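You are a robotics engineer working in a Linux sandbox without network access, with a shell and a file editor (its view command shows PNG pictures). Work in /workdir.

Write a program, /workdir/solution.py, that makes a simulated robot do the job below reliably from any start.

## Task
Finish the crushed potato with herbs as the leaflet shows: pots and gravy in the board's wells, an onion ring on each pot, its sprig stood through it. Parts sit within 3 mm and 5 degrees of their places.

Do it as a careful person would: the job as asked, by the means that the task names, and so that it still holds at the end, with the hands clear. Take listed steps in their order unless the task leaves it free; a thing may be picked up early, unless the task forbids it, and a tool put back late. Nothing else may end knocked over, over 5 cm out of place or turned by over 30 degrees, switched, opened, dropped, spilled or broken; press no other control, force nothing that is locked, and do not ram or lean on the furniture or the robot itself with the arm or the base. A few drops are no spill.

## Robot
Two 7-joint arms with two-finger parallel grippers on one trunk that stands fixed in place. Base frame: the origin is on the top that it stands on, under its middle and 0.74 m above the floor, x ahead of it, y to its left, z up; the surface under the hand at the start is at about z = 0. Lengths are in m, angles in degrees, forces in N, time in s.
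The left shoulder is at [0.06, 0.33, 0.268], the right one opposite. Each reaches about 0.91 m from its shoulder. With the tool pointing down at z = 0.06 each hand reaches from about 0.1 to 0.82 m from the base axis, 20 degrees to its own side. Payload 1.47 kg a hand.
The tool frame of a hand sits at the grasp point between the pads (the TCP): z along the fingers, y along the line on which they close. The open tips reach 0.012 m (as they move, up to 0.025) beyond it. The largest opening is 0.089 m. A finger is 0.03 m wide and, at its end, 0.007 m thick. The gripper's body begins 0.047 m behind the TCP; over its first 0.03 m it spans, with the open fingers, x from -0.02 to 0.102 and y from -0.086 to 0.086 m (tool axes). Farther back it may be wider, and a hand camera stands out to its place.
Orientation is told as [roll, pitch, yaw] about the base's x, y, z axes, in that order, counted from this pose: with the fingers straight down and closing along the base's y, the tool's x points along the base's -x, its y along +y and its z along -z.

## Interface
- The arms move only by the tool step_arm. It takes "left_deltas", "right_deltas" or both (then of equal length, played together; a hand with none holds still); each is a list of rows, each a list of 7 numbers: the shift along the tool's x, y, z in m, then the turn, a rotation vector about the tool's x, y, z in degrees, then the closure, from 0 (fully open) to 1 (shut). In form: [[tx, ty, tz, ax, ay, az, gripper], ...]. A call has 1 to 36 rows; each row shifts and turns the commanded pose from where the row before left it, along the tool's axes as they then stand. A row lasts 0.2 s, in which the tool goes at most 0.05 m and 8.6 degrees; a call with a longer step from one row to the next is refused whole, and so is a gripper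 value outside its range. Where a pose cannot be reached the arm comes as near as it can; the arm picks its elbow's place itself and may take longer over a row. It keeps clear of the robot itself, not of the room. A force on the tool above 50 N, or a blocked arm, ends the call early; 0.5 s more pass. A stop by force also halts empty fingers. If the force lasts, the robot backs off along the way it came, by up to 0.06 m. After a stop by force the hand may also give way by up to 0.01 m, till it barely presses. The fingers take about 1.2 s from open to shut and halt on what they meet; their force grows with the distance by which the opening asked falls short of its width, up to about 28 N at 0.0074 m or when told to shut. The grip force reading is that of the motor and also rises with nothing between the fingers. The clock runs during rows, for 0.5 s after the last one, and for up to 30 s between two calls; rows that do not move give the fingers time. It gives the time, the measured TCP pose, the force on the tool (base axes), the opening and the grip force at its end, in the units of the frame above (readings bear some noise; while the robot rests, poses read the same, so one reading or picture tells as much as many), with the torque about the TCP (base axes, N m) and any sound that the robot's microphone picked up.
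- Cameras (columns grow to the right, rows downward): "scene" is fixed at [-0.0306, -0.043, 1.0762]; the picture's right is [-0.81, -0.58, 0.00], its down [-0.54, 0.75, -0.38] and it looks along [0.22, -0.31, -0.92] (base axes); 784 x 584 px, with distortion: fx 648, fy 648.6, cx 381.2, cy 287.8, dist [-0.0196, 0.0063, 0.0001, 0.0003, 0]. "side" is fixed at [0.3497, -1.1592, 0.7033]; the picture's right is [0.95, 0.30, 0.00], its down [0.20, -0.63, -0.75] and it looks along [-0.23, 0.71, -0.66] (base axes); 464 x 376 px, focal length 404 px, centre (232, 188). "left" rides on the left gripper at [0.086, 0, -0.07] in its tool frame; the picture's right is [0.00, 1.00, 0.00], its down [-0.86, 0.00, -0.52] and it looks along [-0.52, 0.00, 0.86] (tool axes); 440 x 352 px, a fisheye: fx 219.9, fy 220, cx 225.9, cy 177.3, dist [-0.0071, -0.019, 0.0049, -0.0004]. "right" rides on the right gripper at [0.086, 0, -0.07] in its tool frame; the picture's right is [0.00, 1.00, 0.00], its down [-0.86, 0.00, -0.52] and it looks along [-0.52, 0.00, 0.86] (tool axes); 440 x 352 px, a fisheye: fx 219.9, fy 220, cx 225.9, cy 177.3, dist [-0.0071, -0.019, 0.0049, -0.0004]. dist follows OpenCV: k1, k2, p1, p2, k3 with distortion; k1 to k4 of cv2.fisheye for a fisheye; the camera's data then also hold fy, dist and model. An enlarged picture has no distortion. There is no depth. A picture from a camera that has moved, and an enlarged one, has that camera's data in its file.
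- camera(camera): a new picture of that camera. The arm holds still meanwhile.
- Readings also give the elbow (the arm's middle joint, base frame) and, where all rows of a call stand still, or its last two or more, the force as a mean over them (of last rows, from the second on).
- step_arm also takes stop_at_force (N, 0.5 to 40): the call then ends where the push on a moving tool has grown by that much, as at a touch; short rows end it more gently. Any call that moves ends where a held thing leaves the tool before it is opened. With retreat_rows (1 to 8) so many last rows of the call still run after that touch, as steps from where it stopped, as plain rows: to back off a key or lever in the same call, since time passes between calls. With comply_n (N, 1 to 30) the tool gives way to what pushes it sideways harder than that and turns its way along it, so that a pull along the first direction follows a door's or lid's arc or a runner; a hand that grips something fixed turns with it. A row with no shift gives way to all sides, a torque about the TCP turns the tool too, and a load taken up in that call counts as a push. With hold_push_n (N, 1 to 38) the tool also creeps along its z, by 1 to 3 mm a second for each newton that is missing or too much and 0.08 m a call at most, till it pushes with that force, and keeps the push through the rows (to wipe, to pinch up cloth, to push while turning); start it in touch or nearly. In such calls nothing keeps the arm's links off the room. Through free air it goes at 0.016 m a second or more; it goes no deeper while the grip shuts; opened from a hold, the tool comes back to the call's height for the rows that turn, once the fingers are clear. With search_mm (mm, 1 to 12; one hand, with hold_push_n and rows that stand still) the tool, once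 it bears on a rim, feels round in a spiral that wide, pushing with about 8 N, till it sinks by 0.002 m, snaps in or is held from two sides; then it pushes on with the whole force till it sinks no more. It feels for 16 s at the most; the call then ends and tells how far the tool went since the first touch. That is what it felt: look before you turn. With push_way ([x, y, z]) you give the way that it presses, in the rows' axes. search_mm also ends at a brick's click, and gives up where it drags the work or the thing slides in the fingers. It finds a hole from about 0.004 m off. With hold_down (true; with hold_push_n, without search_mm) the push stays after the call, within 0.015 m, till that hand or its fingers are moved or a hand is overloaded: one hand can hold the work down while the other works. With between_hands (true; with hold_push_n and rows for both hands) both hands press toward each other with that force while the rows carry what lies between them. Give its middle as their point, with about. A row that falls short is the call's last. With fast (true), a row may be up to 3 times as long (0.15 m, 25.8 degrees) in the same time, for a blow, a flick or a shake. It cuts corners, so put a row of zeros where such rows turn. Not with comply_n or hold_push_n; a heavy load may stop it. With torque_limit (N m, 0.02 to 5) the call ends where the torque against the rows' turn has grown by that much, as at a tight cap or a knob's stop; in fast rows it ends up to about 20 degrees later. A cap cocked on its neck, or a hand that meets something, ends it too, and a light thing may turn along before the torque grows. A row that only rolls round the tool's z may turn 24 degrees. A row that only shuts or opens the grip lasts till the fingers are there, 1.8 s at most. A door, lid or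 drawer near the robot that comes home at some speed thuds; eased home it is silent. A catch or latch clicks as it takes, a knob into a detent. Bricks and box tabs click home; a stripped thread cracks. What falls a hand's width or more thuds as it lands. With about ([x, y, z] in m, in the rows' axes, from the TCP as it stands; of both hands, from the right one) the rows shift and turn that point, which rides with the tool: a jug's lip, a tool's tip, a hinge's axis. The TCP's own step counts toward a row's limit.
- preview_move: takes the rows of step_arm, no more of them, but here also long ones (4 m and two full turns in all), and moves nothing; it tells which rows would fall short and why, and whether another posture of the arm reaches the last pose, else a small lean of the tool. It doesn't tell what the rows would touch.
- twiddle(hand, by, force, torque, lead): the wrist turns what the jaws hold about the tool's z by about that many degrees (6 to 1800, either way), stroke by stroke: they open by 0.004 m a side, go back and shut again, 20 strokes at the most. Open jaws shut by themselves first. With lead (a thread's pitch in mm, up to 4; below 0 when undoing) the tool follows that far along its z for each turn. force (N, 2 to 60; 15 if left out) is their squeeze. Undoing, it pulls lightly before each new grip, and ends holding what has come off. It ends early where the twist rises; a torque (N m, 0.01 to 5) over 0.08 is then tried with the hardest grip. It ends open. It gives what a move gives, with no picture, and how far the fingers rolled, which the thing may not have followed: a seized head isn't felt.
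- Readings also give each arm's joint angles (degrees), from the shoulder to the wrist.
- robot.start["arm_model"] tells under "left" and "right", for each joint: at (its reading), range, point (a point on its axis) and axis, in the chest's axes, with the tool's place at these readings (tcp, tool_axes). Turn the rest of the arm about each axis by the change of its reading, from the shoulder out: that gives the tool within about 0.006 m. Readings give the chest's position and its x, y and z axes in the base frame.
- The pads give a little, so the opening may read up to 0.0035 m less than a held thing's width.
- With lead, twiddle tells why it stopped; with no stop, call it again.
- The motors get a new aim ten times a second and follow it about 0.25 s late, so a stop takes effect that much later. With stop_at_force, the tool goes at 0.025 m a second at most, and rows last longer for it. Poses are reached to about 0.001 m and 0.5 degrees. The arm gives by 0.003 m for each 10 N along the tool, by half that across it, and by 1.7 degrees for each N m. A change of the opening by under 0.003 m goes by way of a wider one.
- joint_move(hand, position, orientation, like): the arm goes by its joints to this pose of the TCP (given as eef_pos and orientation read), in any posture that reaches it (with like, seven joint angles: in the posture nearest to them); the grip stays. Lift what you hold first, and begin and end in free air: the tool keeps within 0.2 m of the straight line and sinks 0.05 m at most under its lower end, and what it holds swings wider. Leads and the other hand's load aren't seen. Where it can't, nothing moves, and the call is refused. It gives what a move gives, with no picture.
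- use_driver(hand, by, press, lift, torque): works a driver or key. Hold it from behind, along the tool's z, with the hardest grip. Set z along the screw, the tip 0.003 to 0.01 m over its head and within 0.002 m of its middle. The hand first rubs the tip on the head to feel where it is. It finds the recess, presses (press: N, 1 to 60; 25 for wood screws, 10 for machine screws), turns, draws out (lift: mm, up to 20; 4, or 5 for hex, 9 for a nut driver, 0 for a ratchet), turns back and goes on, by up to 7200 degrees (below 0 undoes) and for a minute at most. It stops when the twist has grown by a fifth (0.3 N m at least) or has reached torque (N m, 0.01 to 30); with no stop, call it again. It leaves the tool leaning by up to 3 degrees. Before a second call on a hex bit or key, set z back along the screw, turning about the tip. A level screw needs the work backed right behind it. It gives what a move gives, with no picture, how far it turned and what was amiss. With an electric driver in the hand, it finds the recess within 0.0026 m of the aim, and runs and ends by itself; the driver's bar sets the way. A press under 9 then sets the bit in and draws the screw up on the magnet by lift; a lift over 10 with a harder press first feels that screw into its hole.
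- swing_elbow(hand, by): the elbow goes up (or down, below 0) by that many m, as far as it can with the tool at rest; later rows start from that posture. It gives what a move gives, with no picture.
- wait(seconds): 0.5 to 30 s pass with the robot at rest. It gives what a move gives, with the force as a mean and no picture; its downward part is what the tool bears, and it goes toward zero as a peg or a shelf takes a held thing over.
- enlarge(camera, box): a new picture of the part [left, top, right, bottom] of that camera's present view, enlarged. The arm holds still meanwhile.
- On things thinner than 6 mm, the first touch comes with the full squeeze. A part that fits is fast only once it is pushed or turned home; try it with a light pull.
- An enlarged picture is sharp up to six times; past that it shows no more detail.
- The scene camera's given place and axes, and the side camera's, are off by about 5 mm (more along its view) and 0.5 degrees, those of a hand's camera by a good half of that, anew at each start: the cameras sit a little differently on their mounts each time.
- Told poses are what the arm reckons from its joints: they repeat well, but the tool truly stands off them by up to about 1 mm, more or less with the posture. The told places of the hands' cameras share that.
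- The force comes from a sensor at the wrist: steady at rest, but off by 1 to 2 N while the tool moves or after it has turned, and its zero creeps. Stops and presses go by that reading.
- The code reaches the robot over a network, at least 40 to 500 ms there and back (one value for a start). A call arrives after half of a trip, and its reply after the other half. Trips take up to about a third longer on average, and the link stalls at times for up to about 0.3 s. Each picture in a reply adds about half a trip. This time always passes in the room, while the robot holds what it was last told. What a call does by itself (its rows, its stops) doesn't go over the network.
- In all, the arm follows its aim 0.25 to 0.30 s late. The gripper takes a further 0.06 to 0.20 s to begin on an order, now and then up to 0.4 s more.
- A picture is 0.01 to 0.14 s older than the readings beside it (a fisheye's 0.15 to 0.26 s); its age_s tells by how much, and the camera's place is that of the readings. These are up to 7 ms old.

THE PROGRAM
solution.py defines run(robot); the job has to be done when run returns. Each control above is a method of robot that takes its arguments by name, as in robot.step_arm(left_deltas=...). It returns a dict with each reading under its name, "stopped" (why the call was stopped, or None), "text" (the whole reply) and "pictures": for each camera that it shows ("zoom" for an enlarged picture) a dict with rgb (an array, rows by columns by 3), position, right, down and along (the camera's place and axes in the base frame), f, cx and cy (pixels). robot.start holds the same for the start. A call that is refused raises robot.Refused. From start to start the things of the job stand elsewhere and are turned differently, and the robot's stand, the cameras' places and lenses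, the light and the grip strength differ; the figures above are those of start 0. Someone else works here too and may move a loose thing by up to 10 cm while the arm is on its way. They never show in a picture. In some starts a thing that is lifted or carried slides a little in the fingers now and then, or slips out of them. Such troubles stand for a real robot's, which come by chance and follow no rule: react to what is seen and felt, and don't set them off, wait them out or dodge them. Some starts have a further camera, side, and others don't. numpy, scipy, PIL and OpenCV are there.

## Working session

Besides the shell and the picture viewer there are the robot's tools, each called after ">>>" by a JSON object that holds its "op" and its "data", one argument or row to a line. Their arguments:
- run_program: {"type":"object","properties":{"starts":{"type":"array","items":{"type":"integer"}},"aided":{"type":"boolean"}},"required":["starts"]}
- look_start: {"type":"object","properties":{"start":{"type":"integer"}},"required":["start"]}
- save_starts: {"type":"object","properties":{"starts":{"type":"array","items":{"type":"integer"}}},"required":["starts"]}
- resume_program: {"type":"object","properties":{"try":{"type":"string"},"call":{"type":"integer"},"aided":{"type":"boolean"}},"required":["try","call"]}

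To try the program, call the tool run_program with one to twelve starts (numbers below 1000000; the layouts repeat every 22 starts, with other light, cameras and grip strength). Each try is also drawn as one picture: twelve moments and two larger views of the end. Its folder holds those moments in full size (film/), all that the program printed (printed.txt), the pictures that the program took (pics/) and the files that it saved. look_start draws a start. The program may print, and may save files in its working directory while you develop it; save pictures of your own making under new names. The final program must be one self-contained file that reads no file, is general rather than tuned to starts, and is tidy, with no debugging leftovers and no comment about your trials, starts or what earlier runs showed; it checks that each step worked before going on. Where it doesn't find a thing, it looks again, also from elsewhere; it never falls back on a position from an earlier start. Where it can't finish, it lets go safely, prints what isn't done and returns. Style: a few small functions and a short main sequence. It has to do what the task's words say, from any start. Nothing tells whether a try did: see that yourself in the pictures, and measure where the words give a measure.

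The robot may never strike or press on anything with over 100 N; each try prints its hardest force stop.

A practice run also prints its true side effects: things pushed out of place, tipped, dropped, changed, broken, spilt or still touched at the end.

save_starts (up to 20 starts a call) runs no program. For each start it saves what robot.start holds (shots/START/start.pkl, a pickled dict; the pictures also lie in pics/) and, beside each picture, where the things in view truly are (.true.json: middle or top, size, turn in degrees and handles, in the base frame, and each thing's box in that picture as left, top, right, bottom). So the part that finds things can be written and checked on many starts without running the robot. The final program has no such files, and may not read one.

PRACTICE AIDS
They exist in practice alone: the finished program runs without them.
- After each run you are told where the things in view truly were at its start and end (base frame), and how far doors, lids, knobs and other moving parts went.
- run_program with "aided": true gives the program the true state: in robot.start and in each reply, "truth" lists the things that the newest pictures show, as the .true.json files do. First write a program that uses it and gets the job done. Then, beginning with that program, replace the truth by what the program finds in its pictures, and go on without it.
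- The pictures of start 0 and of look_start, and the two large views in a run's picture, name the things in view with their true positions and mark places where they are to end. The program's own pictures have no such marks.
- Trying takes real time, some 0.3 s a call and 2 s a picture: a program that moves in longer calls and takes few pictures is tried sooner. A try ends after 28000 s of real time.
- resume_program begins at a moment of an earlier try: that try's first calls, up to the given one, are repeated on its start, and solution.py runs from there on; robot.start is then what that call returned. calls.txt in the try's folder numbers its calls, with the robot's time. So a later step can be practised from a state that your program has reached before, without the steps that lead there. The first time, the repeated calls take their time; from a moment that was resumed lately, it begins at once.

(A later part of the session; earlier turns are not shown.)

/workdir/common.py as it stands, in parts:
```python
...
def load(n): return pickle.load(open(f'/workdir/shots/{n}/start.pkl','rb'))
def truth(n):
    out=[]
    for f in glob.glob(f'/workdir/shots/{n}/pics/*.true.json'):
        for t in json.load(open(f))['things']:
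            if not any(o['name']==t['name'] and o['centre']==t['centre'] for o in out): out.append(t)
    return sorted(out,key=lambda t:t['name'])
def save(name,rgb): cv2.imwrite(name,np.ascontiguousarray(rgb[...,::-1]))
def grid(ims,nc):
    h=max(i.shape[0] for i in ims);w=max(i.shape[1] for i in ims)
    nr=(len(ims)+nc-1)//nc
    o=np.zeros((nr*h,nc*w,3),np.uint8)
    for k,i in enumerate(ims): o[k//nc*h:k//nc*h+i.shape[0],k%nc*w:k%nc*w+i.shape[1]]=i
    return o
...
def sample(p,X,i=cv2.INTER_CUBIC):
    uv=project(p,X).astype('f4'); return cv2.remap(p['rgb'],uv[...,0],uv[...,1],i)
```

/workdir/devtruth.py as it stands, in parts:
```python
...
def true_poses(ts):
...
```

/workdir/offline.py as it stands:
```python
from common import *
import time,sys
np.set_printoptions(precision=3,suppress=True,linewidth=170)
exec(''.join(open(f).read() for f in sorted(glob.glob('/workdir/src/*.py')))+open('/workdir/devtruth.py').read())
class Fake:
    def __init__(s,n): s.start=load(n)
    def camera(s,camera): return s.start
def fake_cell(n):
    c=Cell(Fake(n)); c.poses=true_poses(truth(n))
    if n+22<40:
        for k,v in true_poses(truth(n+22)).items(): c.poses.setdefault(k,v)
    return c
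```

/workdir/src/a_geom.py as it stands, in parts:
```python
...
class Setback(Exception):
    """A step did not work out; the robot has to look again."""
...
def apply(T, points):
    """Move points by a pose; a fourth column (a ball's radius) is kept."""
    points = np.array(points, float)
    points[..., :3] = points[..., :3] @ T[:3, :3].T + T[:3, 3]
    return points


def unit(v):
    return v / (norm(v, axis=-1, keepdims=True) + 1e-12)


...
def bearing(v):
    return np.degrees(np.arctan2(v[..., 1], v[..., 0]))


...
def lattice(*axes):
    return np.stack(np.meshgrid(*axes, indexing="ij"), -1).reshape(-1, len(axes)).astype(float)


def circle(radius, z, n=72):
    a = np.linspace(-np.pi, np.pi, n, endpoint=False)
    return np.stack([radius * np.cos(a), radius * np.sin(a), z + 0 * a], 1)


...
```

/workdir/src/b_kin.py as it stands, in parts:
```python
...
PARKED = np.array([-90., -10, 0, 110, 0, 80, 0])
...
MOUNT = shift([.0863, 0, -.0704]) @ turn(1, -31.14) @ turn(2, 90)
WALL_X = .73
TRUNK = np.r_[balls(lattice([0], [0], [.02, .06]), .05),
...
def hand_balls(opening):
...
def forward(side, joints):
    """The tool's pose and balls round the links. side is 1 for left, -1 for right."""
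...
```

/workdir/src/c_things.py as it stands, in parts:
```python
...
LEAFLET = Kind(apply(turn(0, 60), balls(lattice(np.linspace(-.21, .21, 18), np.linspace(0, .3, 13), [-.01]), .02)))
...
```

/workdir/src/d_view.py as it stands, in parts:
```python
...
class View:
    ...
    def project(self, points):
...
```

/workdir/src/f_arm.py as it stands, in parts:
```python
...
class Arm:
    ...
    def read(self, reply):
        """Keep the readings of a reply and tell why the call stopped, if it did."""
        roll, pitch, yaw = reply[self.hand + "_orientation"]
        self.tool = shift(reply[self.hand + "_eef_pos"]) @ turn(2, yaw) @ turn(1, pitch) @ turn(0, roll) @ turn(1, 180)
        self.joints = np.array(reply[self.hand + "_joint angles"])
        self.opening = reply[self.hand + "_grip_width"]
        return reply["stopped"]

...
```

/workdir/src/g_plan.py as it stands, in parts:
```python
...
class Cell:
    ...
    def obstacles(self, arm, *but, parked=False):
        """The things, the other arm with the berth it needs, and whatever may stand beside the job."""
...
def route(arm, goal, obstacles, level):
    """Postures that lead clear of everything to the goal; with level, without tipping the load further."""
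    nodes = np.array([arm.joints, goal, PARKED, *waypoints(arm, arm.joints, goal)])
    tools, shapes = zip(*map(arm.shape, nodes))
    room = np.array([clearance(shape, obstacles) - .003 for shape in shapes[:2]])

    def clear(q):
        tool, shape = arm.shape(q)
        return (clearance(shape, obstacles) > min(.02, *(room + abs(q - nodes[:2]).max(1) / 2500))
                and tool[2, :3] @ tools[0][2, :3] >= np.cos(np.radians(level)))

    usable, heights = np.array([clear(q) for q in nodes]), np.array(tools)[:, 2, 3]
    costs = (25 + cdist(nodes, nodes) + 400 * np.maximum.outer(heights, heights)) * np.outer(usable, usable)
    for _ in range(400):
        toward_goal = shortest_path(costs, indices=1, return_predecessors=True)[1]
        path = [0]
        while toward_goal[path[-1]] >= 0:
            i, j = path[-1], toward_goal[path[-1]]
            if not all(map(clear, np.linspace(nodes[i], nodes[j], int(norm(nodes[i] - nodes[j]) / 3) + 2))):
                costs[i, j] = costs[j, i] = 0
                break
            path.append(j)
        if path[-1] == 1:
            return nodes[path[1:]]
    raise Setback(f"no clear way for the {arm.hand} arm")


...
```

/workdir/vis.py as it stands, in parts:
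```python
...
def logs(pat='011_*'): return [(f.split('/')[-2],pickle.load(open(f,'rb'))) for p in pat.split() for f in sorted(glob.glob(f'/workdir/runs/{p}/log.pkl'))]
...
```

>>> {"op": "run_program", "data": {
  "starts": [7,17,21],
  "aided": true
}}

```text
start 7: the program ran to its end; ended at 898 s after 508 calls; force stops 0; side effects: none; picture: runs/017_start7/film.png
truly, at the start (base frame, m): tasting board middle [0.282, 0.17, 0.015], turned -90.0 degrees; red potato pot middle [0.195, 0.596, 0.023], turned -69.0 degrees; onion ring middle [0.171, 0.106, 0.006], turned -96.0 degrees; parsley sprig middle [0.381, -0.303, 0.017], turned -124.0 degrees; black potato pot middle [0.44, 0.363, 0.023], turned -153.0 degrees; onion ring middle [0.132, 0.016, 0.006], turned 177.0 degrees; purple basil sprig middle [0.415, -0.055, 0.016], turned -131.0 degrees; blue potato pot middle [0.153, 0.197, 0.023], turned -74.0 degrees; onion ring middle [0.135, -0.238, 0.011], turned -38.0 degrees; rosemary sprig middle [0.346, -0.084, 0.058], turned -87.0 degrees; gravy pourer middle [0.243, 0.484, 0.03], turned 98.0 degrees; leaflet middle [0.599, 0.134, 0.133], turned -92.0 degrees; herb stand middle [0.348, -0.141, 0.014], turned -87.0 degrees
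truly, at the end (base frame, m): tasting board middle [0.282, 0.17, 0.015], turned -90.0 degrees; red potato pot middle [0.194, 0.595, 0.023], turned -67.0 degrees; onion ring middle [0.171, 0.106, 0.006], turned -96.0 degrees; parsley sprig middle [0.198, 0.594, 0.061], turned -70.0 degrees; black potato pot middle [0.437, 0.361, 0.023], turned -147.0 degrees; onion ring middle [0.132, 0.016, 0.006], turned 177.0 degrees; purple basil sprig middle [0.15, 0.195, 0.063], turned -165.0 degrees; blue potato pot middle [0.153, 0.195, 0.023], turned -70.0 degrees; onion ring middle [0.135, -0.238, 0.011], turned -38.0 degrees; rosemary sprig middle [0.44, 0.358, 0.071], turned 14.0 degrees; gravy pourer middle [0.243, 0.484, 0.03], turned 98.0 degrees; sea salt box middle [0.127, -0.635, 0.009], turned -84.0 degrees; garnish slate middle [0.21, -0.173, 0.003], turned -118.0 degrees; gravy stock box middle [0.227, -0.625, 0.009], turned -84.0 degrees; herb stand middle [0.347, -0.141, 0.014], turned -87.0 degrees; herb rub tin middle [0.327, -0.63, 0.009], turned -90.0 degrees
[-42.  -2. -14. 104.  10.  80. -26.]
basil v 0 True 3 True [-0.2 -0.3 -0.2] [-0.5 -0.3  0.8] 0.3 [0.0, 0.1, -0.4] tilt 3 7 7 [-1.  4.] y [-0.3 -0.9] seen 2.6
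basil v 1 True 3 True [-0.6 -0.7  0.4] [-0.5 -0.2  1. ] 0.1 [0.0, 0.1, 0.1] tilt 3 7 7 [-2.  3.] y [-1.   0.2] seen 2.5
basil v 2 True 3 True [ 0.  -0.2  0.3] [ 0.2 -0.4  0.3] 3.0 [0.6, -0.3, 0.0] tilt 4 4 4 [-3.  0.] y [-1.   0.2] seen 2.1

start 17: the program ran to its end; ended at 951 s after 481 calls; force stops 1, the hardest at 50 N; side effects: none; picture: runs/017_start17/film.png
truly, at the start (base frame, m): tasting board middle [0.215, 0.038, 0.015], turned -88.0 degrees; red potato pot middle [0.42, 0.361, 0.023], turned 16.0 degrees; onion ring middle [0.408, -0.336, 0.006], turned 130.0 degrees; parsley sprig middle [0.274, -0.479, 0.017], turned 13.0 degrees; black potato pot middle [0.359, 0.018, 0.023], turned 68.0 degrees; onion ring middle [0.207, -0.458, 0.006], turned -76.0 degrees; purple basil sprig middle [0.208, -0.216, 0.022], turned -140.0 degrees; blue potato pot middle [0.362, 0.208, 0.023], turned -152.0 degrees; onion ring middle [0.069, -0.195, 0.006], turned -12.0 degrees; rosemary sprig middle [0.307, -0.215, 0.058], turned -94.0 degrees; gravy pourer middle [0.17, 0.311, 0.03], turned 113.0 degrees; herb stand middle [0.302, -0.272, 0.014], turned -94.0 degrees; leaflet middle [0.533, -0.027, 0.133], turned -94.0 degrees; garnish slate middle [0.204, -0.281, 0.003], turned -86.0 degrees
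truly, at the end (base frame, m): tasting board middle [0.215, 0.038, 0.015], turned -88.0 degrees; red potato pot middle [0.414, 0.359, 0.023], turned 22.0 degrees; onion ring middle [0.408, -0.336, 0.006], turned 130.0 degrees; parsley sprig middle [0.364, 0.212, 0.061], turned 163.0 degrees; black potato pot middle [0.357, 0.018, 0.023], turned 72.0 degrees; onion ring middle [0.207, -0.458, 0.006], turned -76.0 degrees; purple basil sprig middle [0.359, 0.019, 0.063], turned 157.0 degrees; blue potato pot middle [0.362, 0.209, 0.023], turned -151.0 degrees; onion ring middle [0.069, -0.195, 0.006], turned -12.0 degrees; rosemary sprig middle [0.416, 0.357, 0.072], turned -35.0 degrees; gravy pourer middle [0.17, 0.311, 0.03], turned 113.0 degrees; leaflet middle [0.533, -0.027, 0.133], turned -94.0 degrees; herb stand middle [0.302, -0.272, 0.014], turned -95.0 degrees; post sleeve middle [0.352, 0.798, 0.101], turned -90.0 degrees; garnish slate middle [0.204, -0.281, 0.003], turned -86.0 degrees; steel cross middle [0.224, 0.925, 0.009], turned -82.0 degrees
.0] tilt 0 7 7 [2. 3.] y [-0.6 -0.8] seen 2.4
basil v 2 True 3 True [0.7 0.2 0.1] [ 0.  -0.5  1.4] 3.0 [0.0, 0.2, -0.2] tilt 3 3 3 [ 2. -1.] y [ 0.9 -0.5] seen 1.8
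basil v 0 True 3 True [-1.  -0.4  1.2] [ 0.3 -0.6  2.4] 0.1 [0.2, 0.2, 0.2] tilt 2 7 7 [ 4. -1.] y [-1.  -0.2] seen 2.6
basil v 1 True 3 True [0.2 0.5 1.2] [ 0.3 -0.6  1.4] 0.2 [0.4, 0.5, 0.3] tilt 2 2 2 [2. 1.] y [ 1.  -0.2] seen 1.6

start 21: the program ran to its end; ended at 863 s after 476 calls; force stops 0; side effects: none; picture: runs/017_start21/film.png
truly, at the start (base frame, m): tasting board middle [0.305, 0.208, 0.015], turned 87.0 degrees; red potato pot middle [0.177, 0.46, 0.023], turned 110.0 degrees; onion ring middle [0.156, 0.204, 0.006], turned -60.0 degrees; parsley sprig middle [0.09, 0.094, 0.017], turned -125.0 degrees; black potato pot middle [0.147, 0.58, 0.023], turned -36.0 degrees; onion ring middle [0.14, -0.133, 0.01], turned 23.0 degrees; purple basil sprig middle [0.426, 0.153, 0.016], turned -4.0 degrees; blue potato pot middle [0.442, 0.553, 0.023], turned 4.0 degrees; onion ring middle [0.241, -0.302, 0.006], turned -129.0 degrees; rosemary sprig middle [0.347, -0.027, 0.058], turned -82.0 degrees; gravy pourer middle [0.348, 0.47, 0.03], turned 102.0 degrees; herb stand middle [0.354, -0.084, 0.014], turned -82.0 degrees; leaflet middle [0.599, 0.175, 0.133], turned -97.0 degrees; garnish slate middle [0.192, -0.135, 0.003], turned -68.0 degrees
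truly, at the end (base frame, m): tasting board middle [0.305, 0.208, 0.015], turned 87.0 degrees; red potato pot middle [0.176, 0.459, 0.023], turned 112.0 degrees; onion ring middle [0.156, 0.204, 0.006], turned -60.0 degrees; parsley sprig middle [0.177, 0.461, 0.061], turned -38.0 degrees; black potato pot middle [0.146, 0.579, 0.023], turned -32.0 degrees; onion ring middle [0.14, -0.133, 0.01], turned 23.0 degrees; purple basil sprig middle [0.147, 0.582, 0.063], turned -97.0 degrees; blue potato pot middle [0.439, 0.552, 0.023], turned 7.0 degrees; onion ring middle [0.241, -0.302, 0.006], turned -129.0 degrees; rosemary sprig middle [0.443, 0.555, 0.071], turned -26.0 degrees; gravy pourer middle [0.348, 0.47, 0.03], turned 102.0 degrees; sea salt box middle [0.127, -0.635, 0.009], turned -84.0 degrees; gravy stock box middle [0.227, -0.625, 0.009], turned -84.0 degrees; post sleeve middle [0.402, 0.948, 0.101], turned -90.0 degrees; herb rub tin middle [0.327, -0.63, 0.009], turned -90.0 degrees
0.1] tilt 2 3 3 [1. 2.] y [ 1.  -0.2] seen 1.8
basil v 2 True 3 True [-0.4 -0.   0.2] [-0.1 -0.5  1. ] 3.2 [0.1, 0.0, -0.6] tilt 3 6 6 [ 3. -2.] y [1.  0.2] seen 2.4
basil v 0 True 3 True [-1.   0.   2.3] [0.1 0.5 3.5] 0.4 [0.1, 0.2, 0.1] tilt 0 6 6 [-1.  4.] y [1.  0.2] seen 2.3
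basil v 1 True 3 True [-0.3  0.1  0.7] [-0.6  0.3  0.8] 0.3 [0.0, -0.1, -0.3] tilt 2 4 4 [1. 3.] y [1.  0.2] seen 2.0
```

```bash
cd /workdir; for r in runs/017_*; do echo $r; cut -c1-220 $r/printed.txt | sed 's/  */ /g'; done
```

```text
runs/017_start17
it is not where it was
rosemary v 0 True 3 True [0.7 0.3 1. ] [-0.1 0.1 1.7] 0.4 [0.4, -0.4, -0.1] tilt 1 7 7 [ 4. -2.] y [-0.6 -0.8] seen 1.1
rosemary v 1 True 3 True [0.5 0.2 0.9] [ 0.4 -0.3 1. ] 0.3 [-0.8, 0.2, 0.3] tilt 4 5 5 [4. 0.] y [-0.6 -0.8] seen 2.3
rosemary v 2 True 3 True [0.7 0.1 1.5] [-1. 0. 2.4] 3.0 [0.2, -0.1, -0.1] tilt 3 6 6 [ 2. -4.] y [ 0.6 -0.8] seen 2.6
rosemary v 0 True 3 True [ 0.7 -0.4 0.8] [-0.5 -0.6 1.6] 0.3 [-0.2, 0.0, -0.2] tilt 2 7 7 [3. 4.] y [ 0.6 -0.8] seen 2.8
 posture differs [-20. 0. -3. 104. -0. 66. 2.] [ 16. 4. -10. 103. -1. 58. 2.]
 STOP 420.5 stopped (right hand): the force on the tool passed its limit at 50 N (the readings are from after the stop); the commanded pose is now the measured one
stopped (right hand): the force on the tool passed its limit at 50 N (the readings are from after the stop); the commanded pose is now the measured one
rosemary v 1 True 3 True [-0. -0.1 0.7] [0.4 0.8 0.9] 0.0 [0.0, -0.4, -0.1] tilt 2 7 7 [ 4. -2.] y [ 0. -1.] seen 0.2
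rosemary v 2 True 3 True [ 1.3 -0.3 0.6] [ 0.2 -0.7 0.9] 2.9 [-0.3, 0.5, -0.2] tilt 3 3 3 [ 2. -2.] y [ 0.6 -0.8] seen 2.0
setback parsley it is not in the fingers
parsley v 0 True 3 True [-1.1 -0.1 0.1] [-0.2 0.3 0.8] 0.3 [-0.2, -0.2, -0.1] tilt 1 3 3 [ 0. -2.] y [-0.3 -0.9] seen 1.8
parsley v 1 True 3 True [-0.8 0.1 0.6] [-0.5 0.3 1.3] 0.1 [0.1, 0.1, 0.0] tilt 0 7 7 [2. 3.] y [-0.6 -0.8] seen 2.4
basil v 2 True 3 True [0.7 0.2 0.1] [ 0. -0.5 1.4] 3.0 [0.0, 0.2, -0.2] tilt 3 3 3 [ 2. -1.] y [ 0.9 -0.5] seen 1.8
basil v 0 True 3 True [-1. -0.4 1.2] [ 0.3 -0.6 2.4] 0.1 [0.2, 0.2, 0.2] tilt 2 7 7 [ 4. -1.] y [-1. -0.2] seen 2.6
basil v 1 True 3 True [0.2 0.5 1.2] [ 0.3 -0.6 1.4] 0.2 [0.4, 0.5, 0.3] tilt 2 2 2 [2. 1.] y [ 1. -0.2] seen 1.6
 
runs/017_start21
 posture differs [ 15. 0. -6. 104. -11. 67. 22.] [ -5. 0. 14. 104. -11. 67. 23.]
 posture differs [-24. 1. 2. 99. 2. 69. -18.] [ -8. 1. -14. 99. 3. 69. -19.]
rosemary v 0 True 3 True [ 1.1 -0.8 0.5] [0.2 1. 1.7] 0.2 [-0.2, 0.0, 0.3] tilt 1 6 6 [5. 1.] y [ 0.6 -0.8] seen 2.4
 posture differs [ 16. 1. -7. 104. -8. 67. 21.] [ -7. 1. 16. 103. -9. 68. 22.]
 posture differs [-26. -1. 11. 113. 22. 65. -62.] [ -0. -2. -15. 113. 22. 65. -61.]
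rosemary v 1 True 3 True [-0.4 -0.4 0.6] [-0.1 -0.7 1.1] 0.1 [-0.1, -0.4, 0.0] tilt 1 7 7 [2. 5.] y [ 0.6 -0.8] seen 2.6
 posture differs [ 15. 1. -6. 103. -11. 68. 23.] [ -7. 1. 17. 103. -12. 67. 23.]
 posture differs [-26. -1. 11. 113. 22. 65. -61.] [ -0. -2. -14. 114. 22. 64. -61.]
it is not where it was
rosemary v 2 True 3 True [-0.5 1. 0.7] [-0.1 -0.2 1. ] 3.0 [0.1, 0.1, -0.4] tilt 3 7 7 [ 5. -1.] y [ 0.6 -0.8] seen 0.7
setback rosemary it has been moved
 posture differs [-30. 1. 2. 105. -0. 79. -8.] [-51. 2. 23. 105. -1. 79. -8.]
 posture differs [-26. -2. 11. 114. 22. 65. -61.] [ -0. -2. -14. 114. 22. 65. -61.]
rosemary v 0 True 3 True [0. 0.8 0.3] [0.6 0.1 1.6] 0.3 [0.2, 0.2, 0.1] tilt 2 7 7 [4. 4.] y [ 0.6 -0.8] seen 2.7
 posture differs [-30. 1. 2. 105. -0. 79. -8.] [-51. 2. 23. 105. -1. 79. -8.]
 posture differs [-27. -2. 12. 114. 22. 65. -61.] [ -2. -2. -13. 114. 22. 65. -61.]
rosemary v 1 True 3 True [ 0.5 -0.1 0.8] [ 0.5 -0.8 2.2] 0.6 [0.1, 0.0, -0.3] tilt 2 7 7 [4. 3.] y [ 0.6 -0.8] seen 2.5
 posture differs [ -3. 2. 14. 106. 19. 61. -57.] [-19. 2. 30. 106. 18. 60. -57.]
parsley v 2 True 3 True [ 0.8 -0.1 1.1] [-0.4 -0.3 1.3] 2.8 [-0.2, -0.2, -0.4] tilt 3 3 3 [ 2. -2.] y [1. 0.2] seen 1.8
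parsley v 0 True 3 True [-0.5 -0.4 0.9] [-0.1 -0. 1.8] 0.3 [0.1, 0.0, -0.3] tilt 1 7 7 [2. 3.] y [1. 0.2] seen 2.6
 posture differs [ -3. 2. 13. 106. 19. 61. -57.] [-19. 2. 29. 107. 18. 60. -57.]
parsley v 1 True 3 True [-0. -0.3 1.3] [-0.3 -0.3 1.4] 0.3 [-0.1, -0.3, 0.1] tilt 2 3 3 [1. 2.] y [ 1. -0.2] seen 1.8
basil v 2 True 3 True [-0.4 -0. 0.2] [-0.1 -0.5 1. ] 3.2 [0.1, 0.0, -0.6] tilt 3 6 6 [ 3. -2.] y [1. 0.2] seen 2.4
basil v 0 True 3 True [-1. 0. 2.3] [0.1 0.5 3.5] 0.4 [0.1, 0.2, 0.1] tilt 0 6 6 [-1. 4.] y [1. 0.2] seen 2.3
basil v 1 True 3 True [-0.3 0.1 0.7] [-0.6 0.3 0.8] 0.3 [0.0, -0.1, -0.3] tilt 2 4 4 [1. 3.] y [1. 0.2] seen 2.0
 
runs/017_start7
 posture differs [-27. 1. 3. 96. -1. 83. -68.] [-11. 1. -13. 96. -0. 83. -69.]
rosemary v 0 True 3 True [-0.3 -0.1 0.7] [-0.1 -0.1 1.8] 0.0 [0.2, -0.1, -0.1] tilt 0 0 0 [-1. 0.] y [ 0.6 -0.8] seen 1.0
rosemary v 1 True 3 True [0. 0.1 0.9] [-0. 0.3 1.3] 0.5 [-0.5, 0.1, -0.1] tilt 1 0 0 [1. 0.] y [-0.3 -0.9] seen 0.7
it is not where it was
rosemary v 2 True 3 True [0.4 0.1 1. ] [ 0.2 -0.1 2.2] 2.8 [0.2, 0.0, -0.1] tilt 3 7 7 [ 4. -3.] y [-0.3 -0.9] seen 0.4
rosemary v 0 True 3 True [-0.2 0. 0.9] [-0.4 -0.1 1.8] 0.1 [-0.4, 0.0, -0.1] tilt 3 7 7 [5. 1.] y [ 0.6 -0.8] seen 3.1
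rosemary v 1 True 3 True [-0.5 -0.2 1.2] [-0.7 -0.3 1.4] 0.3 [-0.2, 0.0, 0.0] tilt 2 6 6 [ 4. -2.] y [ 0.6 -0.8] seen 2.6
rosemary v 2 True 3 True [ 0.9 -0.3 1.5] [ 0.3 -0.1 2.8] 2.8 [0.1, 0.0, -0.2] tilt 3 7 7 [ 3. -3.] y [-0. -1.] seen 2.5
parsley v 0 True 3 True [-0.4 0.4 0.6] [-0.1 -0.7 1.5] 0.1 [0.0, 0.0, 0.1] tilt 0 7 7 [ 2. -3.] y [ 1. -0.2] seen 2.7
parsley v 1 True 3 True [-0.7 0.1 0.8] [-0.2 0. 1.2] 0.0 [-0.2, -0.1, -0.1] tilt 2 3 3 [ 0. -3.] y [ 1. -0.2] seen 1.7
parsley v 2 True 3 True [-0.7 -0. 1. ] [-0.3 -0.3 1.4] 3.0 [0.0, 0.0, 0.0] tilt 3 7 7 [ 4. -1.] y [ 1. -0.2] seen 2.3
 posture differs [-60. -1. 3. 104. 10. 79. -27.] [-42. -2. -14. 104. 10. 80. -26.]
basil v 0 True 3 True [-0.2 -0.3 -0.2] [-0.5 -0.3 0.8] 0.3 [0.0, 0.1, -0.4] tilt 3 7 7 [-1. 4.] y [-0.3 -0.9] seen 2.6
basil v 1 True 3 True [-0.6 -0.7 0.4] [-0.5 -0.2 1. ] 0.1 [0.0, 0.1, 0.1] tilt 3 7 7 [-2. 3.] y [-1. 0.2] seen 2.5
basil v 2 True 3 True [ 0. -0.2 0.3] [ 0.2 -0.4 0.3] 3.0 [0.6, -0.3, 0.0] tilt 4 4 4 [-3. 0.] y [-1. 0.2] seen 2.1
 
```

```bash
cd /workdir && grep -n -E ' 4(0[5-9]|1[0-9]|2[0-5])\.[0-9] ?s' runs/017_start17/calls.txt | cut -c1-260 | head -20; head -3 runs/017_start17/calls.txt | cut -c1-200; ls runs/017_start17/film | head -20
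```

```text
207:207 407.2 s step_arm
208:208 408.2 s step_arm
209:209 409.3 s step_arm
210:210 410.6 s wait
211:211 410.9 s camera
212:212 412.7 s step_arm
213:213 414.3 s step_arm
214:214 414.6 s camera
215:215 417.5 s joint_move
216:216 419.2 s joint_move
217:217 420.5 s joint_move
218:218 425.6 s joint_move
1 0.2 s camera
2 0.7 s camera
3 2.0 s step_arm
00_0s.png
01_36s.png
02_82s.png
03_123s.png
04_176s.png
05_246s.png
06_303s.png
07_430s.png
08_592s.png
09_730s.png
10_857s.png
11_951s.png
```

```bash
cd /workdir && cat > t.py <<'E'
exec(open('vis.py').read())
L=logs('017_start17')[0][1]
for l in L:
    if 395<l['t']<440: print(l['t'],l['tag'],l['name'],[(T[:3,3],T[:3,2].round(2),T[:3,0].round(2)) for T in l['tools']])
for q in ([-20,0,-3,104,0,66,2],[16,4,-10,103,-1,58,2]): T=forward(-1,np.array(q,float))[0];print(T[:3,3],T[:3,2],T[:3,0])
print(l['poses']['leaflet'][:3,3])
E
python t.py; ls runs/017_start17/pics | grep -E '^2(1[0-9])' 
```

```text
431.6 recheck rosemary [(array([0.415, 0.362, 0.18 ]), array([-0., -0., -1.]), array([ 1.  ,  0.02, -0.  ])), (array([ 0.06 , -0.758,  0.336]), array([-0.,  0., -1.]), array([ 0., -1., -0.]))]
[ 0.54  -0.534  0.323] [ 0.16  -0.068 -0.985] [ 0.892 -0.417  0.174]
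[ 0.617 -0.274  0.313] [ 0.261  0.001 -0.965] [0.962 0.079 0.26 ]
[ 0.438 -0.02   0.   ]
211_left.json
211_left.png
217_zoom.json
217_zoom.png
```

```bash
cd /workdir && cat > t.py <<'E'
exec(open('vis.py').read())
st=load(17);ims=[]
T,links=forward(-1,np.array([16,4,-10,103,-1,58,2.]))
B=np.r_[apply(T,hand_balls(.089)),links]
print((B[:,0]+B[:,3]).max(),(B[:,2]-B[:,3])[:-12].min(),st['pictures'].keys())
P=true_poses(truth(17))
for k in ('scene','side'):
    if k in st['pictures']:
        p=st['pictures'][k];im=p['rgb'].copy()
        for u in project(p,B[:,:3]): cv2.circle(im,tuple(u.astype(int).tolist()),2,(255,0,0),-1)
        for u in project(p,apply(P['leaflet'],LEAFLET.body)[:,:3]): cv2.circle(im,tuple(u.astype(int).tolist()),1,(0,0,255),-1)
        for u in project(p,lattice([.73],np.arange(-1,1,.02),[0,.38])): cv2.circle(im,tuple(u.astype(int).tolist()),1,(0,160,0),-1)
        ims.append(im)
ims.append(st['pictures']['right']['rgb'])
save('v/a.png',grid(ims,2))
E
python t.py
```

```text
0.7044956688114625 0.2969853189933562 dict_keys(['scene', 'right', 'left', 'side'])
```

View /workdir/v/a.png

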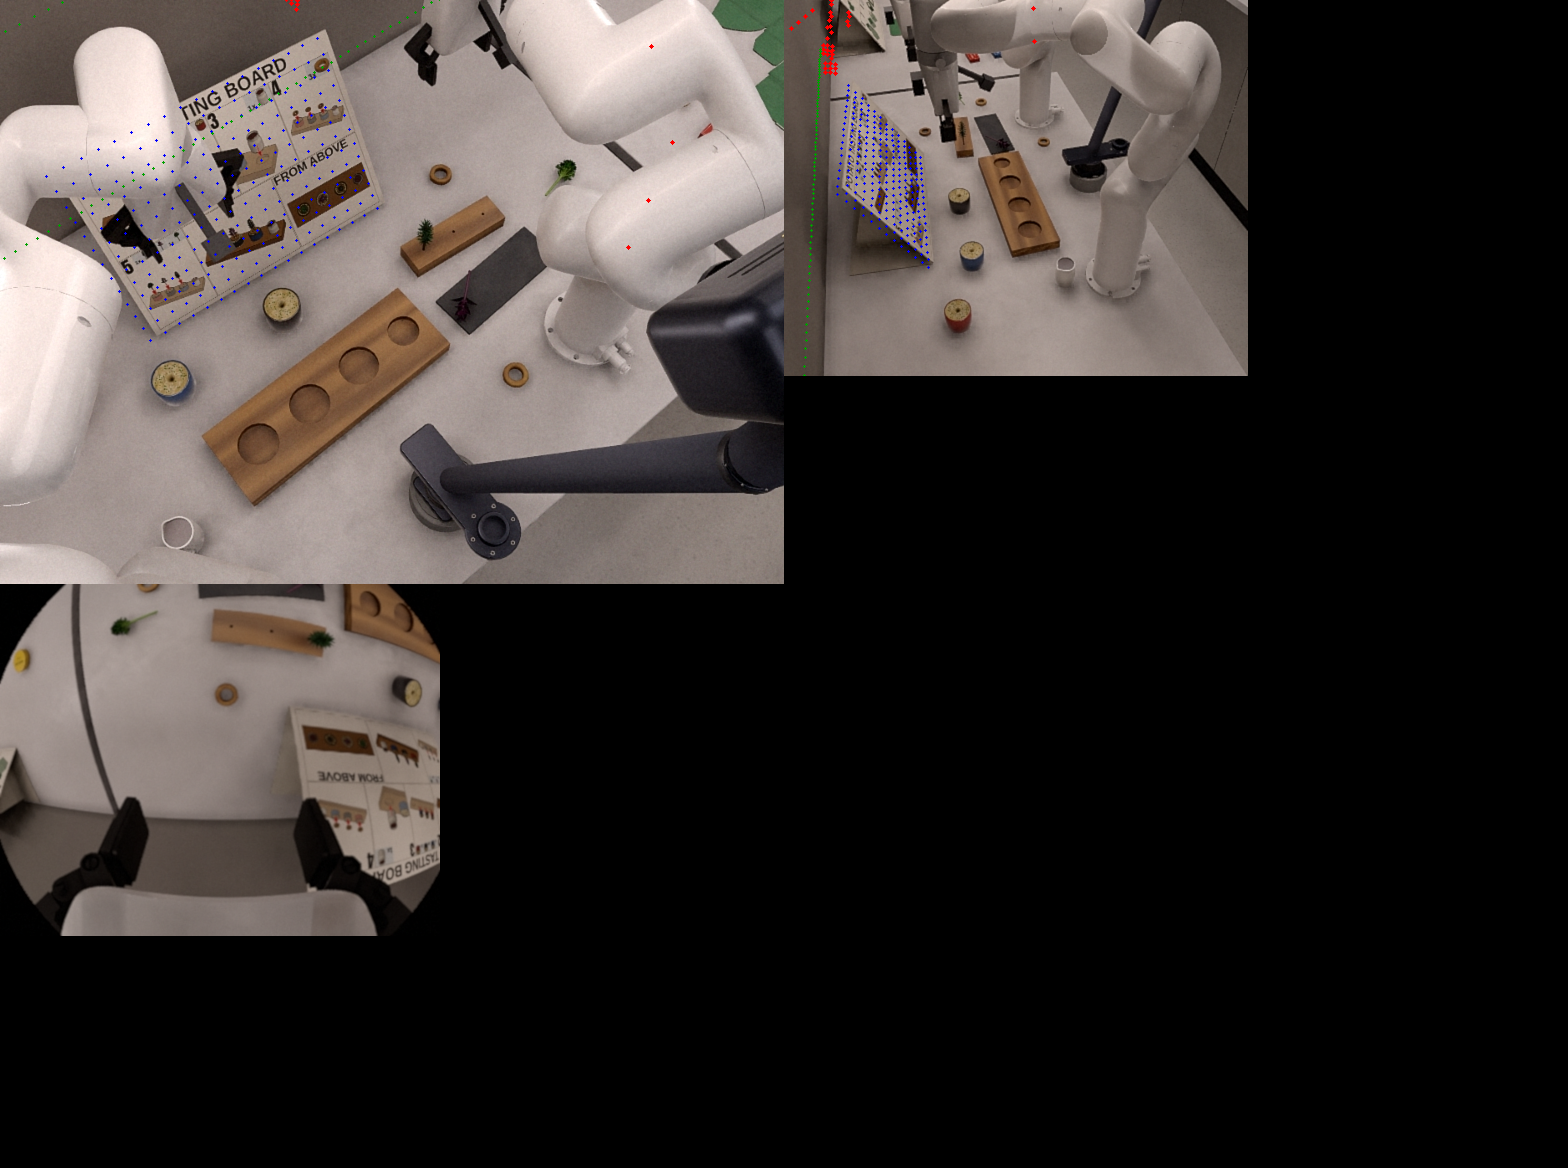

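```bash
cd /workdir && cat > t.py <<'E'
exec(open('vis.py').read())
for n in range(40):
    st=load(n);P=true_poses(truth(n));res=[]
    for k,p in st['pictures'].items():
        xs=np.arange(.6,.95,.002);ys=np.arange(-1,1,.01)
        G=lattice(ys,xs,[0]).reshape(len(ys),len(xs),3)
        im=sample(p,G).astype('f4').mean(2);ok=(unit(G-p['position'])@p['along']>.5)&(im>8)
        d=np.log(im[:,:-6]+10)-np.log(im[:,6:]+10);d[~(ok[:,:-6]&ok[:,6:]&np.roll(ok,-3,1)[:,6:])]=0
        s=np.clip(d,0,.3).sum(0)
        if s.max()>9: res.append((k,round(xs[s.argmax()+3],3).item(),round(s.max())))
    print(n,P['leaflet'][:2,3] if 'leaflet' in P else None,round(bearing(P['leaflet'][:,0])) if 'leaflet' in P else '',res)
E
python t.py
```

```text
0 [ 0.466 -0.283] -86 []
1 [ 0.507 -0.397] -91 []
2 [ 0.488 -0.021] -94 []
3 [0.482 0.167] -88 []
4 [0.478 0.142] -97 []
5 [ 0.489 -0.353] -86 []
6 [ 0.498 -0.178] -84 []
7 [0.504 0.137] -92 []
8 [ 0.47  -0.308] -90 []
9 [0.508 0.032] -85 []
10 [0.448 0.071] -99 []
11 [0.497 0.211] -80 []
12 [ 0.455 -0.268] -87 []
13 [0.484 0.115] -93 []
14 [ 0.508 -0.238] -97 []
15 [0.504 0.006] -99 []
16 [ 0.505 -0.101] -82 []
17 [ 0.438 -0.02 ] -94 []
18 [0.489 0.084] -87 []
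19 [ 0.517 -0.024] -88 []
20 [ 0.479 -0.339] -91 [('side', 0.764, 12)]
21 [0.505 0.187] -97 [('side', 0.666, 11)]
22 [ 0.466 -0.283] -86 []
23 [ 0.507 -0.397] -91 []
24 [ 0.488 -0.021] -94 []
25 [0.482 0.167] -88 []
26 [0.478 0.142] -97 []
27 [ 0.489 -0.353] -86 [('side', 0.828, 9)]
28 [ 0.498 -0.178] -84 []
29 [0.504 0.137] -92 []
30 [ 0.47  -0.308] -90 []
31 [0.508 0.032] -85 []
32 [0.448 0.071] -99 []
33 [0.497 0.211] -80 []
34 [ 0.455 -0.268] -87 []
35 [0.484 0.115] -93 []
36 [ 0.508 -0.238] -97 []
37 [0.504 0.006] -99 []
38 [ 0.505 -0.101] -82 []
39 [ 0.438 -0.02 ] -94 []
```

```bash
cd /workdir && cat > t.py <<'E'
exec(open('vis.py').read())
ims=[]
for n in range(22):
    best=None
    for m in (n,n+22):
      if m>39: continue
      for k,p in load(m)['pictures'].items():
        xs=np.arange(.64,.84,.002);ys=np.arange(-1.2,1.2,.01)
        G=lattice(ys,xs,[0]).reshape(len(ys),len(xs),3)
        rgb=sample(p,G);im=rgb.astype('f4').mean(2);ok=(unit(G-p['position'])@p['along']>.5)&(im>8)
        d=np.log(im[:,:-6]+10)-np.log(im[:,6:]+10);d[~(ok[:,:-6]&ok[:,6:]&np.roll(ok,-3,1)[:,6:])]=0
        s=np.clip(d,-.1,.15).sum(0);ims.append((n,round(s.max(),1).item(),k,round(xs[s.argmax()+3],3).item()))
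    P=true_poses(truth(n));print(n,P['leaflet'][0,3].round(3),round(apply(P['leaflet'],[[.21,.19,0],[-.21,.19,0]])[:,0].max(),3),[(a[2][:2],a[3],round(a[1],1)) for a in sorted([a for a in ims if a[0]==n])[::-1][:4]])
E
python t.py
```

```text
0 0.466 0.67 [('si', 0.65, 2.8), ('si', 0.656, 2.3), ('le', 0.674, 1.4), ('le', 0.72, 1.3)]
1 0.507 0.701 [('le', 0.646, 2.6), ('si', 0.778, 0.7), ('le', 0.65, 0.4), ('si', 0.646, 0.0)]
2 0.488 0.692 [('si', 0.664, 1.1), ('ri', 0.704, 0.8), ('ri', 0.74, 0.7), ('le', 0.784, 0.4)]
3 0.482 0.679 [('si', 0.832, 1.4), ('ri', 0.802, 1.4), ('le', 0.766, 1.2), ('sc', 0.666, 1.0)]
4 0.478 0.692 [('si', 0.682, 3.7), ('le', 0.646, 2.7), ('le', 0.65, 1.4), ('ri', 0.702, 1.3)]
5 0.489 0.693 [('si', 0.824, 4.1), ('si', 0.688, 2.9), ('le', 0.646, 2.0), ('le', 0.666, 0.8)]
6 0.498 0.708 [('si', 0.67, 1.7), ('le', 0.736, 1.5), ('ri', 0.668, 0.7), ('le', 0.752, 0.2)]
7 0.504 0.701 [('si', 0.792, 3.1), ('le', 0.76, 2.7), ('le', 0.748, 1.6), ('ri', 0.784, 1.2)]
8 0.47 0.66 [('si', 0.678, 3.3), ('le', 0.652, 2.5), ('ri', 0.676, 1.1), ('si', 0.654, 1.0)]
9 0.508 0.716 [('si', 0.646, 1.5), ('le', 0.816, 0.9), ('sc', 0.646, 0.8), ('ri', 0.706, 0.8)]
10 0.448 0.669 [('ri', 0.724, 1.4), ('si', 0.656, 1.3), ('le', 0.65, 1.2), ('si', 0.688, 0.8)]
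11 0.497 0.721 [('si', 0.76, 1.6), ('sc', 0.762, 1.1), ('le', 0.762, 0.7), ('le', 0.648, 0.7)]
12 0.455 0.656 [('si', 0.74, 2.7), ('si', 0.728, 1.2), ('le', 0.714, 0.7), ('le', 0.79, 0.3)]
13 0.484 0.685 [('sc', 0.822, 1.5), ('sc', 0.654, 1.5), ('ri', 0.714, 0.9), ('le', 0.754, 0.7)]
14 0.508 0.722 [('le', 0.662, 2.0), ('le', 0.662, 1.7), ('si', 0.822, 0.9), ('si', 0.646, 0.0)]
15 0.504 0.725 [('si', 0.776, 1.3), ('ri', 0.672, 0.7), ('ri', 0.672, 0.6), ('le', 0.672, 0.5)]
16 0.505 0.722 [('si', 0.748, 1.5), ('si', 0.734, 1.1), ('sc', 0.788, 0.7), ('ri', 0.65, 0.7)]
17 0.438 0.642 [('ri', 0.744, 0.7), ('ri', 0.742, 0.6), ('le', 0.832, 0.3), ('le', 0.83, 0.3)]
18 0.489 0.69 [('si', 0.804, 2.0), ('sc', 0.768, 1.1), ('ri', 0.782, 1.0), ('le', 0.752, 0.4)]
19 0.517 0.714 [('si', 0.73, 2.6), ('le', 0.73, 1.2), ('ri', 0.692, 0.5), ('sc', 0.828, 0.4)]
20 0.479 0.673 [('si', 0.762, 5.9), ('le', 0.646, 1.9), ('ri', 0.688, 0.1), ('sc', 0.646, 0.0)]
21 0.505 0.719 [('si', 0.666, 4.9), ('le', 0.73, 3.0), ('ri', 0.65, 1.0), ('sc', 0.676, 0.4)]
```

```bash
cd /workdir && sed -i 's/reshape(len(ys),len(xs),3)/reshape(len(ys),len(xs),3)[...,[1,0,2]]/' t.py && python t.py
```

```text
0 0.466 0.67 [('le', 0.698, 17.6), ('sc', 0.698, 14.1), ('si', 0.69, 12.9), ('le', 0.688, 12.8)]
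1 0.507 0.701 [('le', 0.746, 17.6), ('sc', 0.748, 12.3), ('le', 0.74, 12.3), ('sc', 0.732, 11.9)]
2 0.488 0.692 [('si', 0.754, 21.6), ('ri', 0.748, 15.0), ('ri', 0.746, 14.5), ('le', 0.74, 13.9)]
3 0.482 0.679 [('sc', 0.76, 19.1), ('ri', 0.746, 16.9), ('ri', 0.74, 15.8), ('le', 0.744, 14.3)]
4 0.478 0.692 [('le', 0.744, 16.6), ('ri', 0.74, 15.3), ('le', 0.748, 15.0), ('ri', 0.74, 9.8)]
5 0.489 0.693 [('si', 0.724, 17.7), ('sc', 0.696, 17.6), ('le', 0.748, 16.5), ('le', 0.752, 14.9)]
6 0.498 0.708 [('le', 0.742, 17.5), ('si', 0.748, 12.9), ('sc', 0.748, 12.1), ('ri', 0.736, 11.9)]
7 0.504 0.701 [('si', 0.75, 20.6), ('ri', 0.74, 17.2), ('ri', 0.74, 15.3), ('le', 0.748, 15.3)]
8 0.47 0.66 [('sc', 0.736, 23.5), ('ri', 0.746, 14.8), ('ri', 0.728, 13.4), ('le', 0.756, 13.2)]
9 0.508 0.716 [('sc', 0.738, 20.7), ('le', 0.742, 15.0), ('ri', 0.74, 12.3), ('ri', 0.754, 12.0)]
10 0.448 0.669 [('si', 0.744, 22.3), ('le', 0.742, 14.8), ('si', 0.742, 14.7), ('le', 0.748, 14.2)]
11 0.497 0.721 [('le', 0.742, 15.6), ('ri', 0.742, 15.4), ('le', 0.736, 14.5), ('si', 0.748, 13.5)]
12 0.455 0.656 [('le', 0.696, 12.7), ('le', 0.692, 12.3), ('ri', 0.706, 11.7), ('ri', 0.694, 10.9)]
13 0.484 0.685 [('sc', 0.738, 21.7), ('sc', 0.762, 16.8), ('ri', 0.754, 16.5), ('le', 0.742, 14.9)]
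14 0.508 0.722 [('le', 0.742, 16.3), ('le', 0.742, 16.2), ('si', 0.764, 14.3), ('ri', 0.738, 13.9)]
15 0.504 0.725 [('le', 0.74, 15.6), ('le', 0.74, 15.2), ('ri', 0.754, 15.0), ('ri', 0.75, 11.1)]
16 0.505 0.722 [('le', 0.756, 17.4), ('le', 0.752, 14.2), ('ri', 0.75, 13.5), ('sc', 0.742, 13.3)]
17 0.438 0.642 [('si', 0.688, 21.0), ('le', 0.694, 15.6), ('ri', 0.686, 13.9), ('le', 0.688, 12.5)]
18 0.489 0.69 [('si', 0.742, 24.0), ('le', 0.736, 20.2), ('ri', 0.752, 16.4), ('sc', 0.734, 3.9)]
19 0.517 0.714 [('le', 0.742, 16.4), ('si', 0.748, 13.1), ('ri', 0.734, 10.4), ('sc', 0.758, 4.8)]
20 0.479 0.673 [('le', 0.748, 16.2), ('si', 0.744, 16.0), ('ri', 0.746, 14.3), ('sc', 0.716, 6.1)]
21 0.505 0.719 [('si', 0.744, 22.3), ('ri', 0.748, 15.2), ('le', 0.74, 13.7), ('sc', 0.832, 2.0)]
```

```bash
cd /workdir && grep -v '^  ' p1.txt | tail -9; sed -i 's/^WALL_X = .73/FARTHEST = .68  # how far ahead the arms may go: the top ends at a wall/; s/WALL_X/FARTHEST/' src/*.py && cat > t.py <<'E'
exec(open('vis.py').read())
s=open('src/g_plan.py').read().replace('''    raise Setback(f"no clear way''','''    print('usable',usable.sum(),len(usable),usable[:3],(costs>0).sum(),(costs[0]>0).sum(),(costs[1]>0).sum(),path);print(nodes[usable][:,4:6].round().astype(int).tolist())
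    raise Setback(f"no clear way''');exec(s)
for n,a,b in ((14,[-53,27,10,130,158,-68,-6],[38,14,7,110,0,100,3]),(16,[-44,40,9,112,143,-78,-15],[47,25,1,93,4,100,6]),(12,[-41,8,-22,131,28,65,33],[8,17,4,142,-102,-61,24])):
    c=fake_cell(n);arm=c.arms[1];c.arms[0].joints=PARKED;arm.joints=np.array(a,float);arm.opening=.034;t=time.time()
    try: print(route(arm,np.array(b,float),c.obstacles(arm,'parsley','basil'),180).round())
    except Setback as e: print(e)
    print(time.time()-t,c.poses['leaflet'][:3,3])
E
OMP_NUM_THREADS=1 python t.py | cut -c1-900
```

```text
3 [] [147] 74
5 ['parsley 5.1 False'] [143] 121
6 ['parsley 5.4 True'] [128] 62
8 [] [130] 54
11 [] [139] 61
15 [] [159] 72
18 ['FAIL basil no clear way for the right arm'] [120] 72
19 ['parsley 4.2 False'] [154] 95
20 [] [141] 60
[[-65.  12.   7. 143. 150. -66. -15.]
 [ 34. -39.   9. 161.   9.  87. -42.]
 [ 38.  14.   7. 110.   0. 100.   3.]]
15.587008714675903 [ 0.508 -0.238  0.   ]
[[-48.  31.   4. 130. 137. -67. -15.]
 [ 14. -14.   1. 144.  -4.  82. -66.]
 [ 47.  25.   1.  93.   4. 100.   6.]]
7.38837742805481 [ 0.505 -0.101  0.   ]
usable 158 179 [ True  True  True] 24164 118 99 [0, np.int32(100)]
[[28, 65], [-102, -61], [0, 80], [28, 65], [27, 64], [32, 64], [21, 67], [26, 57], [26, 71], [21, 68], [30, 69], [16, 72], [25, 64], [22, 80], [21, 80], [26, 77], [15, 84], [22, 76], [21, 97], [18, 95], [25, 93], [14, 101], [22, 93], [23, 103], [18, 66], [20, 66], [25, 66], [10, 73], [14, 70], [19, 75], [18, 73], [24, 72], [11, 82], [26, 72], [15, 78], [16, 86], [18, 85], [20, 82], [11, 95], [26, 86], [14, 89], [18, 104], [17, 102], [20, 98], [12, 113], [25, 103], [12, 106], [-138, -66], [-135, -67], [-140, -62], [-125, -60], [-146, -74], [-139, -70], [-137, -71], [-138, -77], [-141, -69], [-130, -63], [-148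, -78], [-140, -80], [-138, -79], [-140, -83], [-144, -79], [-130, -73], [-150, -87], [-144, -90], [1, 79], [-150, -91], [-147, -88], [-134, -84], [2, 97], [-102, -61], [-105, -61], [-97, -48], [-97, -45], [-117, -67], [-105, -64], [-107, -65], [-97, -63], [-97, -53], [-117, -73], [-1
no clear way for the right arm
9.507746934890747 [ 0.455 -0.268  0.   ]
```

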